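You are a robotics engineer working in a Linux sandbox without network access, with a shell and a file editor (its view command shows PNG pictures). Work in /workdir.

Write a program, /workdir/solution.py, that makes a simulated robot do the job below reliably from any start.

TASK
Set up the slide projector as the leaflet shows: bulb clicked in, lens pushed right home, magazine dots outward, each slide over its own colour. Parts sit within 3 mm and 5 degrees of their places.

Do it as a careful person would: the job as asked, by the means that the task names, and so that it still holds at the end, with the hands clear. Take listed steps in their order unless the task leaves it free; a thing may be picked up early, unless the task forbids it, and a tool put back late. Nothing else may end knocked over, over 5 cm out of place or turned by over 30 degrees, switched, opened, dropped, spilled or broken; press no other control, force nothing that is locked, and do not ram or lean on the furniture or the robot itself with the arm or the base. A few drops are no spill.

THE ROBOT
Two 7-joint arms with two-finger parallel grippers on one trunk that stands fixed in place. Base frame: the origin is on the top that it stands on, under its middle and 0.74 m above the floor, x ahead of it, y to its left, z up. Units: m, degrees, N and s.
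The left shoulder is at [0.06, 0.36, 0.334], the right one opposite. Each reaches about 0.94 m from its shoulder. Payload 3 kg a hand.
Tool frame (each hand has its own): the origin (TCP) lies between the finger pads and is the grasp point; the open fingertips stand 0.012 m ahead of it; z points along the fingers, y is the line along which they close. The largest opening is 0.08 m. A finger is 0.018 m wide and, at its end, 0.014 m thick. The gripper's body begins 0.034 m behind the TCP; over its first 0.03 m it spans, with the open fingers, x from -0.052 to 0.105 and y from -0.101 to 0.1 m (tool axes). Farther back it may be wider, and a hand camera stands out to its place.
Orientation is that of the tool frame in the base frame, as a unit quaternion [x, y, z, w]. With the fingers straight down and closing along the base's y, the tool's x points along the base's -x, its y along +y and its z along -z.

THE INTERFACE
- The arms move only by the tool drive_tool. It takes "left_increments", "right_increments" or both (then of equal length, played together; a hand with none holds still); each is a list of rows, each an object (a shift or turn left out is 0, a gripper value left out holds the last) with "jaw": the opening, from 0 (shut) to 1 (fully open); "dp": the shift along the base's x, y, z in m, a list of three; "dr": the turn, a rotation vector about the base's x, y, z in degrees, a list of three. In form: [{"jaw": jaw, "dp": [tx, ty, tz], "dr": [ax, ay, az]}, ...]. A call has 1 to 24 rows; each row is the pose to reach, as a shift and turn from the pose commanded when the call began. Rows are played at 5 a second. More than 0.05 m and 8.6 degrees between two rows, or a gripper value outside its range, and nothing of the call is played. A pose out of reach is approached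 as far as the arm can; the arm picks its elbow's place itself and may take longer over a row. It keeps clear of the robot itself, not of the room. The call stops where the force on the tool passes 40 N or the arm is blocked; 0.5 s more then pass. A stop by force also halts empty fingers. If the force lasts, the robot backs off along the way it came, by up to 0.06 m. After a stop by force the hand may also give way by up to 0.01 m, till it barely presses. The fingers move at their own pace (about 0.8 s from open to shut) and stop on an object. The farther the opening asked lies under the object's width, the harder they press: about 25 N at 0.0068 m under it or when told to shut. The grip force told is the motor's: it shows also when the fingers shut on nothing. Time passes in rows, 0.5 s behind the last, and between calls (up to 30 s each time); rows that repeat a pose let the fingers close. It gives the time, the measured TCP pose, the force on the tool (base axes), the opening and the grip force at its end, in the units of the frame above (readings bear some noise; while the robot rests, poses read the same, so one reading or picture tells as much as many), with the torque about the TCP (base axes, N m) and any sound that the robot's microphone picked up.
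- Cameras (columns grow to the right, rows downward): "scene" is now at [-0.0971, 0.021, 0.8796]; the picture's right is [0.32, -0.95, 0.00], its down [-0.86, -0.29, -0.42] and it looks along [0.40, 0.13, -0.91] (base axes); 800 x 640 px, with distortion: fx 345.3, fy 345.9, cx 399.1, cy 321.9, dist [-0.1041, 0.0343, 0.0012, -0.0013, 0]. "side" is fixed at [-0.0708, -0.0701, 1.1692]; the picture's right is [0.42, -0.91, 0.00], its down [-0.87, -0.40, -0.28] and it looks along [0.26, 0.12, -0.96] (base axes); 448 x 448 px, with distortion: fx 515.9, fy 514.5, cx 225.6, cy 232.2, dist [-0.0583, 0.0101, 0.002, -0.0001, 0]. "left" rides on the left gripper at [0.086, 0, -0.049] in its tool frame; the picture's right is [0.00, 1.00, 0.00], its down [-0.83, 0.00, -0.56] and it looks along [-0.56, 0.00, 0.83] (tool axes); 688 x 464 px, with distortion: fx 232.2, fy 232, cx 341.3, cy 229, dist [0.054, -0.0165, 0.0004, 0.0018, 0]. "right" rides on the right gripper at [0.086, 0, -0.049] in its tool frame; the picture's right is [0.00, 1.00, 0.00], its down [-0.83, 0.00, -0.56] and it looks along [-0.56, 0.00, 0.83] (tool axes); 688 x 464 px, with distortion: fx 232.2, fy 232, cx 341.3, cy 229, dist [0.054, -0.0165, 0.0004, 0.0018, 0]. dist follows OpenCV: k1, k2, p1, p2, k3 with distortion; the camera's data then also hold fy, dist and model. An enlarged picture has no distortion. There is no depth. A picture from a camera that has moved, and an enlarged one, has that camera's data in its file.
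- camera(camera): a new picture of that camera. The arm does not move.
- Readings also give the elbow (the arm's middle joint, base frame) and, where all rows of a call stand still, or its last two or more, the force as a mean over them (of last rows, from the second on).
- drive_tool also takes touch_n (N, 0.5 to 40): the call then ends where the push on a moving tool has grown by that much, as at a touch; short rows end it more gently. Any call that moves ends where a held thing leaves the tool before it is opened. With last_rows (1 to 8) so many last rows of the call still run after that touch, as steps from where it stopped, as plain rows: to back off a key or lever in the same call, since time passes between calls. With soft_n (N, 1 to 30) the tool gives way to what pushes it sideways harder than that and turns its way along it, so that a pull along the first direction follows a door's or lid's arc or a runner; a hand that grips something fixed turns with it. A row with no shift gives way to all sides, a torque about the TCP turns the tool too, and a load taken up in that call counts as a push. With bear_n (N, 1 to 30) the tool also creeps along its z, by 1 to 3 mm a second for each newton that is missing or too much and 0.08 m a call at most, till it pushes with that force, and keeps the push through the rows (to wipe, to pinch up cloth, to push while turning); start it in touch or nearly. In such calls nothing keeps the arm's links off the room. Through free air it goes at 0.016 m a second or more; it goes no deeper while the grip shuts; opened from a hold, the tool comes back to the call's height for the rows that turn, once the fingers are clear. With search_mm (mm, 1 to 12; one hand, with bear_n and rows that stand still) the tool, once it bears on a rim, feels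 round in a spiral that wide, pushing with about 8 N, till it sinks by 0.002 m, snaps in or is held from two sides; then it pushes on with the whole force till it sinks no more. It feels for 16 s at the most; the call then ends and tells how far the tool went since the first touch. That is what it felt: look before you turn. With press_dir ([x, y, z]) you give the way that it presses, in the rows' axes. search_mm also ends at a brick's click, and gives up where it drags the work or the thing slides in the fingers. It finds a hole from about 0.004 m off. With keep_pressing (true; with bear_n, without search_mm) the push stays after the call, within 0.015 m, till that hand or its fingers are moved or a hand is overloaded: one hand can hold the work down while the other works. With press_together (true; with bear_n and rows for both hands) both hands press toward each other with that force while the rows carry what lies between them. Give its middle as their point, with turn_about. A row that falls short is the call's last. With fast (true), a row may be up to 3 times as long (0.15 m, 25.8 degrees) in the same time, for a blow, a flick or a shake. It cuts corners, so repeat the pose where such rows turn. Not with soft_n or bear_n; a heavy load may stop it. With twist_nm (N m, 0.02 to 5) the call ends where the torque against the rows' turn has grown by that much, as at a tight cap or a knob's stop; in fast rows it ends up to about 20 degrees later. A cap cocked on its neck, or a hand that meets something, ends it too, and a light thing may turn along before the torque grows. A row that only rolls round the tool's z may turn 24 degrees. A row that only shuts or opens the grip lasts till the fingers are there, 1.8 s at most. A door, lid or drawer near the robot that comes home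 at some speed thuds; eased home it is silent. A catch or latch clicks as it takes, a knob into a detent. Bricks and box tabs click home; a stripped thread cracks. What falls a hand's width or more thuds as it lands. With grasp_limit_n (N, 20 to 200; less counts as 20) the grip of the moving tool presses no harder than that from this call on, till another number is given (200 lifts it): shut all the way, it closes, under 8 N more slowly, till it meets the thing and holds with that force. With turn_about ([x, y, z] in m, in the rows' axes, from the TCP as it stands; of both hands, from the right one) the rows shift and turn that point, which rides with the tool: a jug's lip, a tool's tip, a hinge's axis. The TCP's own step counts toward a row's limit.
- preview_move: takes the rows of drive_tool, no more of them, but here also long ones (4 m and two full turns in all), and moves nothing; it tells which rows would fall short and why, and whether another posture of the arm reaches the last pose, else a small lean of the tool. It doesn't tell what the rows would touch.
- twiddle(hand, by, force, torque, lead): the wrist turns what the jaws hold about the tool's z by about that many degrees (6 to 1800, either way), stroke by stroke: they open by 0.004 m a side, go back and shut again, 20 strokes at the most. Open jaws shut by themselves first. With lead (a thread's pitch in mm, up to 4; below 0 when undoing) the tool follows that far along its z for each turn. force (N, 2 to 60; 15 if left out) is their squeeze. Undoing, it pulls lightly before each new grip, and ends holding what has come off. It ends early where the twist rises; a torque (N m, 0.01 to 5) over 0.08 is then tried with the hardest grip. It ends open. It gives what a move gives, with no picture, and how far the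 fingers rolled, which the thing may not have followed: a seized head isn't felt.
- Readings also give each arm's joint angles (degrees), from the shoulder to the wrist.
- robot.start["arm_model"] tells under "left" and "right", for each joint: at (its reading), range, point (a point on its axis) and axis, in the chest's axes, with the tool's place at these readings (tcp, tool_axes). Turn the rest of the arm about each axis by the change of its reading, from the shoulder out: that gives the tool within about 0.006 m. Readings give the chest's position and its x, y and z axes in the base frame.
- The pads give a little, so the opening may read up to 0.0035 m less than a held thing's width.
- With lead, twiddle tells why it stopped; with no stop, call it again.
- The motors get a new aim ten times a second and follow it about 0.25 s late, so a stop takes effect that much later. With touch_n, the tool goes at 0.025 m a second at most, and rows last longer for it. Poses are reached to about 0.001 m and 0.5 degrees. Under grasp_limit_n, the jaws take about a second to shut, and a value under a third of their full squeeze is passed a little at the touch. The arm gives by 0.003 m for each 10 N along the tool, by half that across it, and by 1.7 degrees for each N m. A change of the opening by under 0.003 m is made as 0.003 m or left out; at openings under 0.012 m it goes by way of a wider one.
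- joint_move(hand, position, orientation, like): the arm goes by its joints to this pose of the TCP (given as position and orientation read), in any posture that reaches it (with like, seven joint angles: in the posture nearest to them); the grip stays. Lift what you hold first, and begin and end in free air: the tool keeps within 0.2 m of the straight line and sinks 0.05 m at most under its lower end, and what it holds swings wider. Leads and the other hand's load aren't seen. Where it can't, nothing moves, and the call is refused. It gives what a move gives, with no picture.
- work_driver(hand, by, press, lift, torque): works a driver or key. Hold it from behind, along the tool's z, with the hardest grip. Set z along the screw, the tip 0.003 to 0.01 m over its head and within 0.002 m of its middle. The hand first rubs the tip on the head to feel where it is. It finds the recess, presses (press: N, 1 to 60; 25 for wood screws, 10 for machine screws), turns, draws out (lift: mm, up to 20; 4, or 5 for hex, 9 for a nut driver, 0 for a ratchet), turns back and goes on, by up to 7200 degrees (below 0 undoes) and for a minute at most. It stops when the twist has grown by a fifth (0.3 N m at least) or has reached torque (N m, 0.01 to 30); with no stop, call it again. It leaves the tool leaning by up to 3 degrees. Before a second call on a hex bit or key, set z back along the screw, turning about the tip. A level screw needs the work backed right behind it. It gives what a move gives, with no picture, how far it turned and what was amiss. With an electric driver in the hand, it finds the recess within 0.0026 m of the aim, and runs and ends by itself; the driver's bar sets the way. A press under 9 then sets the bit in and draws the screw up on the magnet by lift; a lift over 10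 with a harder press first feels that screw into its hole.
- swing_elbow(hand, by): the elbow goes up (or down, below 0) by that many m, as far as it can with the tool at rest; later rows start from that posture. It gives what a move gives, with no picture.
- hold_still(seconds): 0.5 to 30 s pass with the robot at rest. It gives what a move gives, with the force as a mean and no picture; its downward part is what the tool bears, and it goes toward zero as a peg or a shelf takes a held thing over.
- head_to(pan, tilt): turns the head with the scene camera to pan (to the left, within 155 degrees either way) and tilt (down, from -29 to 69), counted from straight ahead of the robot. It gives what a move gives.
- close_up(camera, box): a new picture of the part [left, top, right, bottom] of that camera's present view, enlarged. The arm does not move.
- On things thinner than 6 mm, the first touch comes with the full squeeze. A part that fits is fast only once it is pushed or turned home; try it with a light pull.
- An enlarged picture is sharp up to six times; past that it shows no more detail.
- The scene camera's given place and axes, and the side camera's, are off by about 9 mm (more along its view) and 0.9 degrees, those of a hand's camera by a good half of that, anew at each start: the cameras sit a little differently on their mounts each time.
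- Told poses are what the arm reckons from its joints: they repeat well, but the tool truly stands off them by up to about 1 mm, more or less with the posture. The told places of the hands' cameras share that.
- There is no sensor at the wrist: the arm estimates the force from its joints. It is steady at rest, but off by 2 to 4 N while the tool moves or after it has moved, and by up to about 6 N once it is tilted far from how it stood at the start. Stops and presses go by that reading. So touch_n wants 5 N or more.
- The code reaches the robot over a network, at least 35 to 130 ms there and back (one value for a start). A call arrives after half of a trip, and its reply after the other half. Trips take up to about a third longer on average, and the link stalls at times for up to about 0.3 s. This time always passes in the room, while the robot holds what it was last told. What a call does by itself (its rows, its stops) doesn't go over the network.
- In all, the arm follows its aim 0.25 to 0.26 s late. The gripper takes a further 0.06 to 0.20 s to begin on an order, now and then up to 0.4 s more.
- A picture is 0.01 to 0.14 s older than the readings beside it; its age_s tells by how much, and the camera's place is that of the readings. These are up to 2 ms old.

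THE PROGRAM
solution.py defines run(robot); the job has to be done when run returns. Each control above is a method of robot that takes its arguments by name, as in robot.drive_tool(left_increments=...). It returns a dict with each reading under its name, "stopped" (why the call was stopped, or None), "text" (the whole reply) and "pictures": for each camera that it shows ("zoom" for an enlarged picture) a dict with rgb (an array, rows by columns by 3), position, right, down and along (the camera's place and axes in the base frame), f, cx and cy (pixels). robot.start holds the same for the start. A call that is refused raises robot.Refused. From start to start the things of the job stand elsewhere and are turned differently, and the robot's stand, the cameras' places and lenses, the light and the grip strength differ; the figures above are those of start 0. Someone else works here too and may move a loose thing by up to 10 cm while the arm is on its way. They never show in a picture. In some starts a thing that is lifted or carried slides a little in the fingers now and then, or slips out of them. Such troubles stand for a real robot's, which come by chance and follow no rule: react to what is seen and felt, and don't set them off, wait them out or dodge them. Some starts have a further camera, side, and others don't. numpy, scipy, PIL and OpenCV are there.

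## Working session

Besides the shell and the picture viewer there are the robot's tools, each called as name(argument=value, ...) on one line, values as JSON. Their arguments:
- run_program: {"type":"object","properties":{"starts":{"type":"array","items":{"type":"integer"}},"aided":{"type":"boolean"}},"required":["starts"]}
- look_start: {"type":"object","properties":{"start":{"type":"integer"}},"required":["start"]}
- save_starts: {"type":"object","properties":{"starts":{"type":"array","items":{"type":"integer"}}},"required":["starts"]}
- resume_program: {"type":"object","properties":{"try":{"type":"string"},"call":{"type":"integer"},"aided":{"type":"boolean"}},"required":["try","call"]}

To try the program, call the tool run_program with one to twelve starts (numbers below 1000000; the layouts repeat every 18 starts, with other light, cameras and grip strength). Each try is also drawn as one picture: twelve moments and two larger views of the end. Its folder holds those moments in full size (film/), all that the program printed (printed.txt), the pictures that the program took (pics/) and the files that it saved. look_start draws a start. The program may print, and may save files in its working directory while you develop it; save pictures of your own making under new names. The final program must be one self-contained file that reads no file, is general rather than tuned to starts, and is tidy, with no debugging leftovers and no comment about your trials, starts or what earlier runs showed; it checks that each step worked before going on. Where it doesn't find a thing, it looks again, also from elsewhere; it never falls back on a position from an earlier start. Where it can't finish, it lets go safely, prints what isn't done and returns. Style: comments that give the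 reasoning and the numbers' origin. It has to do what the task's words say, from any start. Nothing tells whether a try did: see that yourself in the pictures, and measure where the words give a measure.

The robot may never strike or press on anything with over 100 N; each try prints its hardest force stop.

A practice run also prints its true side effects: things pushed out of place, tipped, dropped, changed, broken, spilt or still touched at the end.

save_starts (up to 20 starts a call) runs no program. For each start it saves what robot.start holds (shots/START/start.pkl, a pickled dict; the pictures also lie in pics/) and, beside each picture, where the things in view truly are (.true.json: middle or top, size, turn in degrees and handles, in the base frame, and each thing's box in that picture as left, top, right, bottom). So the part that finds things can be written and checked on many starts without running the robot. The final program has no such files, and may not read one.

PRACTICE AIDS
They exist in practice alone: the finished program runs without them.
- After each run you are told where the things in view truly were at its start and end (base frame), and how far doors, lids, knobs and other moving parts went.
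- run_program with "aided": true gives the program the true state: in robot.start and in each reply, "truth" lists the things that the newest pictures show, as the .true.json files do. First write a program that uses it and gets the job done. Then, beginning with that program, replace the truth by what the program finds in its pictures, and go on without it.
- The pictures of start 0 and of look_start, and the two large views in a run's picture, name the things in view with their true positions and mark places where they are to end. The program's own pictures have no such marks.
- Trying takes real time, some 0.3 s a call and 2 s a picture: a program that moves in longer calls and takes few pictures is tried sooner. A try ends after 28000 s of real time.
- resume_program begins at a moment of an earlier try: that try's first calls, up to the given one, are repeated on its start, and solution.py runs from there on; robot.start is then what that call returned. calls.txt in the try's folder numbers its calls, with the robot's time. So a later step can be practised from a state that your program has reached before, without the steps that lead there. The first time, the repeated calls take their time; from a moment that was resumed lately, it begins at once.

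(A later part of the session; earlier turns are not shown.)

```bash
cd /workdir; cat src/job.py; cat t_plan.py; cat devtail.py; cat x5.py st5.py; cat t25.py; cat dev.py
```

```text
# ---------------------------------------------------------------- doing the job
TOUCH = 8  # N; twice the error of the force reading, and half of what shoves the projector along the table
FOUND = 0.42  # of a part's edges; true fits find a half or more, false ones a third or less


def moved_solids(T, solids):
    return [np.column_stack([n, planes[:, 3] - n @ T[:3, 3]]) for planes in solids for n in [planes[:, :3] @ T[:3, :3].T]]


class Job(Planner):
    def travel(self, hand, goal):
        rig = self.rig
        way = self.space(hand, (), rig.angles(OTHER[hand])).route(rig.angles(hand), goal, self.hull(hand))
        if way is None:
            raise Setback(f"the {hand} arm finds no way")
        for corner in way:
            rig.swing(hand, corner)

    def park(self, hand):
        if np.abs(self.rig.angles(hand) - PARK).max() > 15:
            self.travel(hand, PARK)

    def visit(self, hand, visit, opening=None):
        """Go to where a visit begins. It counts as a failure until it has been seen through."""
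        rig = self.rig
        self.failures.append((hand, visit.poses[-1]))
        if opening and opening < rig.width(hand):
            rig.jaws(hand, opening)
        self.travel(hand, visit.angles)
        if opening and opening > rig.width(hand) + 0.002:
            rig.jaws(hand, opening)
        if len(visit.poses) > 1 and not rig.can_reach(hand, visit.poses[1:]):
            raise Setback(f"the {hand} arm would come too near the robot")

    def screens(self, part):
        """What may hide this part."""
        here = self.where(part)[:3, 3]
        return [solid for other in self.kit.values() if other is not part and other.T is not None
                for T in [self.where(other)] if np.linalg.norm(T[:3, 3] - here) < 0.3
                for solid in moved_solids(T, other.shape.solids)]

    def look(self, hand, part, spread, reach, around=None, axes=None):
        """Fit a part to a new picture by this hand's camera: its pose, and the share of its edges found."""
        self.rig.rest()
        T = self.where(part)
        shot = self.rig.shot(hand, corners(placed(T, part.boxes)) if around is None else around)
        return fit(part.shape, T, [shot], spread, reach, self.screens(part), axes)[:2]

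    def move(self, hand, poses, step=0.02, **options):
        trouble = self.rig.glide(hand, poses, step, **options)
        if trouble:
            raise Setback(f"the {hand} hand didn't get there: {trouble}")

    def withdraw(self, hand):
        """Draw the open fingers straight back, slowly at first."""
        tool = self.rig.tool(hand)
        self.rig.glide(hand, [tool @ shift(z=-back) for back in (0.003, 0.008, 0.015, 0.025, HOVER)])

    def grasp(self, hand, part, T, grip, visit):
        """From the visit's first pose, close the fingers on the part, which was seen at T."""
        rig = self.rig
        hold, opening = visit.choice
        tool = T @ hold
        try:
            self.move(hand, [tool @ shift(z=-0.06)])
            self.move(hand, [tool], 0.005, touch_n=TOUCH)
            rig.jaws(hand, 0)
            # The pads give by up to 3.5 mm; on a slide, by one.
            if not max(grip.width - 0.004, 0.001) < rig.width(hand) < grip.width + 0.002:
                rig.jaws(hand, opening)
                raise Setback(f"the fingers missed the {part.name}")
        except Setback:
            rig.glide(hand, [tool @ shift(z=-HOVER)], 0.01)
            raise
        self.failures.pop()
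        part.holder, part.T, part.width = hand, inv(hold), grip.width

    def pick(self, part):
        rig = self.rig
        for _ in range(4):
            cost, hand, grip, visit = self.plan_pick(part)
            if hand is None:
                raise Setback(f"no hand can get at the {part.name}")
            print("  pick", part.name, hand, "grip", [g is grip for g in part.grips].index(True), "cost %.1f" % cost, visit.choice[1], visit.angles.round())
            self.park(OTHER[hand])
            self.visit(hand, visit, visit.choice[1])
            T, found = self.look(hand, part, [0.006, 0.006, 0.0007, 0.3, 0.3, 4], 0.012)
            if found < FOUND:
                raise Setback(f"the {part.name} isn't where it was")
            distance, angle = apart(T, self.where(part))
            self.note(part, T, part.holder)
            if distance < 0.006 and angle < 5:
                break
            self.failures.pop()
        else:
            raise Setback(f"the {part.name} doesn't stay where it is")
        self.grasp(hand, part, T, grip, visit)
        self.move(hand, [shift(z=up) @ rig.tool(hand) for up in (0.002, 0.006, 0.06)], 0.01)

    def check_hold(self, part):
        """See how the part lies in the fingers. It can slide between the pads, and swing about their line."""
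        hand = part.holder
        self.rig.rest()
        T, found = self.look(hand, part, [0.002, 0.0003, 0.002, 1, 3, 1], 0.005, axes=self.rig.tool(hand))
        if found < FOUND:
            raise Setback(f"the {part.name} has slipped")
        distance, angle = apart(T, self.where(part))
        if distance > 0.0012 or angle > 1.7:
            self.note(part, T, hand)

    def hand_over(self, part):
        rig, giver, taker = self.rig, part.holder, OTHER[part.holder]
        cost, grip, give, take = self.plan_handover(part)
        if grip is None:
            raise Setback(f"the {part.name} can't be passed on")
        print("  pass", part.name, "to", taker, "grip", [g is grip for g in part.grips].index(True), "cost %.1f" % cost, give.angles.round(), take.angles.round())
        self.park(taker)
        self.visit(giver, give)
        self.check_hold(part)
        self.visit(taker, take, take.choice[1])
        T, found = self.look(taker, part, [0.0015] * 3 + [1.5] * 3, 0.005)
        if found < FOUND:
            raise Setback(f"the {taker} hand doesn't see the {part.name}")
        width = part.width
        self.grasp(taker, part, T, grip, take)
        self.failures.pop()
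        rig.jaws(giver, width + 0.008)
        self.withdraw(giver)

    def check_home(self, hand, part, near):
        """Measure the part's home anew, as a whole or near the seat, which is what the hand has to hit."""
        home = part.home
        around = corners(placed(self.where(home) @ pose(part.seat[:3, 3]), [box(-70, 70, -70, 70, -35, 10)])) if near else None
        spread = [0.001, 0.001, 0.0005, 0.1, 0.1, 0.2] if near else [0.003, 0.003, 0.0007, 0.1, 0.1, 1]
        T, found = self.look(hand, home, spread, 0.003 if near else 0.007, around)
        if found > FOUND:
            self.note(home, T, home.holder)
        elif not near:
            raise Setback(f"the {home.name} isn't where it was")

    def put_in(self, part):
        rig = self.rig
        for _ in range(4):
            self.check_hold(part)
            hand = part.holder
            visit = self.seat_visit(hand, part, part.T, part.width)
            if visit.cost < 9 or visit.cost < HANDOVER_COST + self.plan_handover(part)[0]:
                break
            self.hand_over(part)
        else:
            raise Setback(f"no hand can put the {part.name} in")
        print("  seat", part.name, hand, "cost %.1f" % visit.cost, visit.angles.round())
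        self.park(OTHER[hand])
        self.visit(hand, visit)
        self.check_hold(part)
        self.check_home(hand, part, False)
        self.move(hand, self.entry_poses(part, visit.choice, part.T)[:-1], 0.005, touch_n=TOUCH)
        self.check_hold(part)
        self.check_home(hand, part, True)
        *_, near, seated = self.entry_poses(part, visit.choice, part.T)
        way = unit(seated[:3, 3] - near[:3, 3])
        rig.glide(hand, [near, near, shift(*way * 0.005) @ seated], 0.003, touch_n=TOUCH)
        short = (seated[:3, 3] - rig.tool(hand)[:3, 3]) @ way
        print("   short %.1f" % (short * 1000), rig.read[hand + "_force"], (rig.tool(hand)[:3, 3] - seated[:3, 3]) * 1000)
        if short > 0.003:
            rig.glide(hand, [near], 0.005)
            raise Setback(f"the {part.name} doesn't go in")
        if part.name == "bulb":
            rig.glide(hand, [shift(*way * 0.014) @ rig.tool(hand)], 0.001, touch_n=22)
            print("   short %.1f" % ((seated[:3, 3] - rig.tool(hand)[:3, 3]) @ way * 1000))
        self.failures.pop()
        rig.jaws(hand, part.width + part.play)
        part.holder, part.T = part.home, part.seat @ turn("z", round(yaw_of(visit.choice)))
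        self.withdraw(hand)
        T, found = self.look(hand, part, [0.002, 0.002, 0.002, 2, 2, 2], 0.006)
        print("   seated off", apart(T, self.where(part)))
from dev import *
for f in ('rig','kit','plan'): exec(open(f'/workdir/src/{f}.py').read())
NAMES={'slide projector':'projector','condenser lens':'condenser','lamp house cover':'cover','projection lens':'lens','slide magazine':'magazine','projector bulb':'bulb'}
def truth_pose(t,bulb_yaw=0):
    n=NAMES.get(t['name'],t['name']); c=np.array(t['centre']); T=pose(c)@turn('z',t['yaw'])
    if n=='bulb': return n,pose(c)@turn('z',bulb_yaw)@turn('y',90) if t['tilt']>45 else pose(c)
    if n=='lens': return n,T@turn('y',90)
    if n in('condenser','heat filter') or n.endswith(' slide'): return n,T
    return n,T@shift(z=-t['size'][2]/2)
def load(s): return json.load(open('/workdir/layouts.json'))[str(s%18)]
class FakeRig:
    def __init__(s): s.q={h:PARK for h in OTHER}; s.w={h:.08 for h in OTHER}
    def angles(s,h): return s.q[h]
    def width(s,h): return s.w[h]
    def tool(s,h): return tool_pose(h,s.q[h])
def gi(p,g): return ([x is g for x in p.grips+p.spare]+[True]).index(True)
def take(P,p,h,g,v): p.holder,p.T,p.width=h,inv(v.choice[0]),g.width; P.rig.w[h]=g.width; P.rig.q[h]=follow(h,v.angles,v.poses[-1])[0]
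def rest(P,p):
    t=time.time(); v=P.plan_rest(p); P.rig.q[p.holder]=PARK; P.rig.w[p.holder]=.08
    if v.poses is None: return ' NO REST'
    p.holder,p.T=None,v.choice
    return ' => rest %s c %.1f (%.1fs) '%(v.choice[:2,3].round(2),v.cost,time.time()-t)
def simulate(P,p,depth=0):
    t=time.time(); c,h,g,v=P.plan_pick(p)
    if h is None:
        out='BLOCKED %.1fs'%(time.time()-t)
        for o in sorted([o for o in P.steps if o.holder is None and o is not p and not isinstance(o,Plate)],key=lambda o:apart(o.T,p.T)[0])[:2]:
            if depth==0 and P.plan_pick(p,[o])[1]:
                c,h,g,v=P.plan_pick(o,aside=True)
                if h:
                    take(P,o,h,g,v); out+=' move '+o.name+rest(P,o); c,o2=simulate(P,p,1); return 50+c,out+o2
        return 99,out+' NO PICK'
    out='%-5s g%d%s w%.0f pick %.1f tot %.1f (%.1fs)'%(h,gi(p,g),'s'*(gi(p,g)>=len(p.grips)),g.width*1000,v.cost,c,time.time()-t)
    take(P,p,h,g,v)
    for _ in range(3):
        sv=P.seat_visit(p.holder,p,p.T,p.width) if isinstance(p,Plate) or gi(p,g)<len(p.grips) else NOWHERE
        if not isinstance(p,Plate):
            if sv.cost<=RELAY_COST or depth>1: break
            out+=rest(P,p)
            if p.holder: return 99,out
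            return 20+c,out+simulate(P,p,depth+1)[1]
        if sv.cost<9: break
        t=time.time(); c2,g,give,tk=P.plan_handover(p)
        if sv.cost<HANDOVER_COST+c2: break
        if g is None: c=99; out+=' NO HANDOVER'; break
        out+=' -> g%d c %.1f give %.1f take %.1f (%.1fs)'%(gi(p,g),c2,give.cost,tk.cost,time.time()-t)
        P.rig.q[p.holder]=PARK; take(P,p,OTHER[p.holder],g,tk)
    P.rig.q[p.holder]=PARK
    return c,out+' seat %.1f'%sv.cost+(' FLIP' if sv.poses and isinstance(p,Plate) and sv.choice[0,0]<0 else '')
def setup(s):
    P=Planner(FakeRig()); th=load(s)
    for t in th.values():
        n,T=truth_pose(t,t.get('azimuth',0))
        if n in P.kit: P.kit[n].T=T
    for p in P.steps:
        if isinstance(p,Plate): P.racks[p]=placed(shift(z=-p.T[2,3])@p.T,[box(-23,23,-30,30,0,20)])[0]
    P.bare=np.array(list(itertools.product(np.arange(0.1,0.66,0.03),np.arange(-0.58,0.59,0.03))))
    return P,th
if __name__=='__main__':
  thr=float(os.environ.get('THR',0))
  for s in map(int,sys.argv[1:]):
    P,th=setup(s)
    print('==',s,'proj',th['slide projector']['centre'][:2],th['slide projector']['yaw'])
    todo=P.steps[:int(os.environ.get('N',11))]
    while todo:
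        p=todo[0]
        if P.steps.index(p)<int(os.environ.get('FROM',0)): todo.remove(p); p.holder,p.T=p.home,p.seat; continue
        if 'slide' in p.name:
            cs=[]
            for q in todo:
                cs.append(P.plan_pick(q)[0])
                if cs[-1]<10: break
            p=todo[int(np.argmin(cs))]
        todo.remove(p)
        c,out=simulate(P,p)
        if c>thr: print('  %-12s'%p.name,out,flush=True)
        p.holder,p.T=p.home,p.seat


# ================================================================ development harness
import pickle, time, sys
np.set_printoptions(precision=3, suppress=True, linewidth=200)
NAMES = {'slide projector': 'projector', 'condenser lens': 'condenser', 'lamp house cover': 'cover', 'projection lens': 'lens', 'slide magazine': 'magazine', 'projector bulb': 'bulb'}
COUNT = [0]
_fit = fit
def overlay(shot, shape, T, screens):
    im = np.ascontiguousarray(shot.rgb[..., ::-1])
    m = Marks(shape, T, shot, 0.001, screens, most=5000)
    if len(m.index):
        for p, a in zip(m.pixels, m.agreement(np.zeros(len(m.index)), 0.0005).max(1)):
            cv2.circle(im, tuple((p * 16).astype(int)), 16, (0, 255, 0) if a > 0.4 else (0, 0, 255), -1, cv2.LINE_AA, 4)
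    return im
def truth_pose(t, bulb_yaw=0):
    n = NAMES.get(t['name'], t['name']); c = np.array(t['centre']); T = pose(c) @ turn('z', t['yaw'])
    if n == 'bulb': return n, pose(c) @ turn('z', bulb_yaw) @ turn('y', 90) if t['tilt'] > 45 else pose(c)
    if n == 'lens': return n, T @ turn('y', 90)
    if n in ('condenser', 'heat filter') or n.endswith(' slide'): return n, T
    return n, T @ shift(z=-t['size'][2] / 2)
class DevJob(Job):
    def look(self, hand, part, spread, reach, around=None, axes=None):
        global fit
        def logged(shape, T0, shots, spread, reach, screens=(), axes=None, **k):
            T, found, share = _fit(shape, T0, shots, spread, reach, screens, axes, **k)
            COUNT[0] += 1
            name = 'f%03d_%s' % (COUNT[0], part.name.replace(' ', '_'))
            cv2.imwrite(name + '.jpg', overlay(shots[0], shape, T, screens))
            s = shots[0]
            pickle.dump(dict(jpg=cv2.imencode('.png', s.rgb)[1], f=s.f, centre=s.centre, pose=s.pose, own=s.screens, T0=T0, T=T, spread=spread, reach=reach, screens=screens, axes=axes, part=part.name), open(name + '.pkl', 'wb'))
            A = pose(T0[:3, 3]) if axes is None else axes
            D = inv(A) @ T @ inv(T0) @ A
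            tr = [truth_pose(t)[1][:3, 3] for t in self.rig.read.get('truth', []) if NAMES.get(t['name'], t['name']) == part.name]
            print('   ', name, 'found %.2f share %.2f' % (found, share), 'moved', (D[:3, 3] * 1000).round(1), Rotation.from_matrix(D[:3, :3]).as_rotvec(degrees=True).round(1), 'vs truth', ((T[:3, 3] - tr[0]) * 1000).round(1) if tr else '')
            return T, found, share
        fit = logged
        try: return Job.look(self, hand, part, spread, reach, around, axes)
        finally: fit = _fit
import re
_do = Rig.do
SKIP = re.compile(r'^(left_|right_|chest|head pan|time:|stops so far|(left|right) joints allow)')
def do(self, control, **a):
    try: r = _do(self, control, **a)
    except Setback as e:
        print('      > REFUSED', control, e, self.angles(a['hand']).round() if 'hand' in a else '', np.round(a.get('like', 0))); raise
    if control == 'joint_move' and np.abs(self.angles(a['hand']) - a['like']).max() > 8: print('      > unlike', (self.angles(a['hand']) - a['like']).round())
    if control not in ('close_up', 'preview_move'):
        for l in r.get('text', '').split('\n'):
            if l and not SKIP.match(l):
                print('      >', control, '%.1f' % r.get('time', 0), l.replace('the force on the tool changed by as much as was asked', 'TOUCH').replace("; the commanded pose now lies on the row's line, as far along as the tool got", '')[:200])
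    return r
Rig.do = do
def resumed(robot, start):
    """A rig for a resumed try: lens data from the saved start."""
    robot.start['pictures'] = {k: dict(v, rgb=np.zeros(v['shape'], np.uint8)) for k, v in start['lens'].items()}
    rig = Rig(robot); rig.mount = {k: np.array(v) for k, v in start['mount'].items()}; rig.rested = False
    return rig
LAYOUT = %LAYOUT%
def run(robot):
    rig = Rig(robot); job = DevJob(rig)
    proj = [t for t in robot.start['truth'] if t['name'] == 'slide projector']
    th = min(LAYOUT.values(), key=lambda l: np.abs(np.array(l['slide projector']['centre']) - proj[0]['centre']).sum())
    for t in th.values():
        n, T = truth_pose(t, th['projector bulb'].get('azimuth', 0)); job.kit[n].T = T
    K = job.kit
    K['glass rack'].T = shift(z=-0.03) @ between(K['condenser'].T, K['heat filter'].T, 0.5)
    K['slide rack'].T = shift(z=-0.029) @ K['green slide'].T
    t0 = time.time()
    for h in OTHER: print('calibrated', h, rig.calibrate(h))
    for part in job.steps:
        print('==', part.name, 'time', rig.read['time'], 'real %.0f' % (time.time() - t0))
        try:
            job.pick(part); job.put_in(part)
        except Setback as s:
            print('SETBACK', s)
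            break
ST={'lens': {'scene': {'position': [-0.0878, -0.0046, 0.8848], 'right': [-0.0623, -0.9981, 0.0], 'down': [-0.8687, 0.0542, -0.4924], 'along': [0.4914, -0.0307, -0.8704], 'f': 391.3, 'cx': 399.1, 'cy': 321.9, 'fy': 391.9, 'dist': [-0.1041, 0.0343, 0.0012, -0.0013, 0.0], 'model': 'radial', 'age_s': 0.035, 'shape': (640, 800, 3)}, 'right': {'position': [0.4501, -0.3881, 0.4041], 'right': [0.0, 1.0, 0.0001], 'down': [0.8276, -0.0, 0.5612], 'along': [0.5612, 0.0001, -0.8277], 'f': 232.2, 'cx': 341.3, 'cy': 229.0, 'fy': 232.0, 'dist': [0.054, -0.0165, 0.0004, 0.0018, 0.0], 'model': 'radial', 'age_s': 0.03, 'shape': (464, 688, 3)}, 'left': {'position': [0.5647, 0.1564, 0.3439], 'right': [-0.0005, 1.0, 0.0009], 'down': [0.8268, -0.0, 0.5625], 'along': [0.5625, 0.001, -0.8269], 'f': 232.2, 'cx': 341.3, 'cy': 229.0, 'fy': 232.0, 'dist': [0.054, -0.0165, 0.0004, 0.0018, 0.0], 'model': 'radial', 'age_s': 0.044, 'shape': (464, 688, 3)}, 'side': {'position': [0.225, -0.0357, 1.1283], 'right': [-0.0004, 1.0, -0.0018], 'down': [0.9995, 0.0004, 0.0326], 'along': [0.0326, -0.0018, -0.9995], 'f': 428.5, 'cx': 225.6, 'cy': 232.2, 'fy': 427.3, 'dist': [-0.0583, 0.0101, 0.002, -0.0001, 0.0], 'model': 'radial', 'age_s': 0.112, 'shape': (448, 448, 3)}}, 'mount': {'right': [[0.002466843873721203, -0.8265198919918826, -0.5629021076732874, 0.08452587901505498], [0.9999898857230338, 0.004155826246410199, -0.0017197557510351125, -0.0004089887765244271], [0.0037607356908262446, -0.5628921719565269, 0.8265217841152932, -0.0490782568700949], [0.0, 0.0, 0.0, 1.0]], 'left': [[-0.002140392531607971, -0.8278127088091702, -0.5610004793704142, 0.08737289711937835], [0.9999976520637797, -0.001961751348251106, -0.0009205425440574344, 0.0021362653546154187], [-0.00033850662980411395, -0.5610011324994553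, 0.8278149640756622, -0.05353550837621763], [0.0, 0.0, 0.0, 1.0]]}}
PT=np.array([[0.9974289436848174, -0.07165045511282349, 0.001309420449934784, 0.2522316802762024], [0.07164986720301732, 0.9974297247775058, 0.0004905711558109918, -0.030575822302909693], [-0.001341204525575571, -0.00039549006839205506, 0.9999990223785353, 4.994533921289796e-05], [0.0, 0.0, 0.0, 1.0]])
HELD=np.array([[-0.2385045068240656, 0.061869571595964734, -0.969168590254111, 0.01895448773427927], [0.25851581531017714, 0.9660050552415482, -0.0019510208321427414, 2.620956791834876e-05], [0.9361010487437365, -0.25101073554393016, -0.24639082203396184, 0.010576649036633967], [0.0, 0.0, 0.0, 1.0]])
# offline test of the survey on saved overviews
from sv import *
for f in ('plan','scout'): exec(open(f'/workdir/src/{f}.py').read())
for s in map(int,sys.argv[1:]):
    shots,th=survey(s); tr=dict(truth_pose(t,t.get('azimuth',0)) for t in load(s).values())
    rig=Rig.__new__(Rig); rig.head=shots[0].pose; rig.mount={'scene':np.eye(4)}
    sh=shots[0]; t0=time.time()
    ok=rig.align('scene',feet_shape(),[dict(rgb=sh.rgb,f=sh.f,cx=sh.centre[0],cy=sh.centre[1])],np.eye(4),[([0.008, 0.008, 0.009] + [0.55] * 3, 0.025, 0.0007), ([0.003] * 3 + [0.3] * 3, 0.006, 0.0007)])
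    sh.pose=rig.camera_pose('scene'); t1=time.time()
    S=Scout(rig); c=S.search(sh); t2=time.time()
    out=[]
    for n,p in S.kit.items():
        if p.T is None: out.append(n+' MISSING'); continue
        if n not in tr: continue
        d=np.linalg.norm(p.T[:3,3]-tr[n][:3,3])*1000
        a=np.degrees(np.arccos(p.T[:3,2]@tr[n][:3,2])) if n in('bulb','lens') else abs((yaw_of(p.T)-yaw_of(tr[n])+180)%360-180)
        if n in('cover','magazine','lamp block'): a=abs((a+45)%90-45)
        if d>6 or a>4: out.append('%s d%.0f a%.0f'%(n,d,a))
    print(s,ok,'%.1fs %.1fs'%(t1-t0,t2-t1),GRID[S.table].min(0)[:2],GRID[S.table].max(0)[:2],out,flush=True)
    if len(sys.argv)==2:
        im=(sh.rgb[...,::-1]*(0.5+0.5*c.plain())[...,None]).astype(np.uint8).copy()
        for p,d in zip(sh.project(GRID[S.table]),S.doubt[S.table]): cv2.circle(im,tuple(p.astype(int)),3,(0,0,255) if d>0.5 else (0,255,0),-1 if d>0 else 1)
        cv2.imwrite('v/a.png',cv2.resize(im,None,fx=0.7,fy=0.7,interpolation=cv2.INTER_AREA))
import pickle,time,sys,json,glob,os
for f in ('head','kin','room','edges','parts','search'): exec(open(f'/workdir/src/{f}.py').read())
np.set_printoptions(precision=3,suppress=True,linewidth=200)
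def draw(shot,items,scale=1,gain=1.0):
    im=cv2.resize(np.clip(shot.rgb[...,::-1]*float(gain),0,255).astype(np.uint8),None,fx=scale,fy=scale,interpolation=cv2.INTER_CUBIC)
    for shape,T in items:
        m=Marks(shape,T,shot,0.001,most=5000)
        if not len(m.index): continue
        ag=m.agreement(np.zeros(len(m.index)),0.0005).max(1)
        for p,a in zip(m.pixels,ag):
            cv2.circle(im,tuple(((p+0.5)*scale*16-8).astype(int)),16,(0,255,0) if a>0.4 else (0,0,255),-1,cv2.LINE_AA,4)
    return im
def sheet(ims,cols,out='v/a.png',w=None):
    if w: ims=[cv2.resize(i,(w,int(i.shape[0]*w/i.shape[1])),interpolation=cv2.INTER_AREA) for i in ims]
    h=max(i.shape[0] for i in ims);w=max(i.shape[1] for i in ims)
    ims=[cv2.copyMakeBorder(i,0,h-i.shape[0],0,w-i.shape[1],cv2.BORDER_CONSTANT) for i in ims]
    while len(ims)%cols: ims.append(np.zeros_like(ims[0]))
    cv2.imwrite(out,np.vstack([np.hstack(ims[i:i+cols]) for i in range(0,len(ims),cols)]))
```

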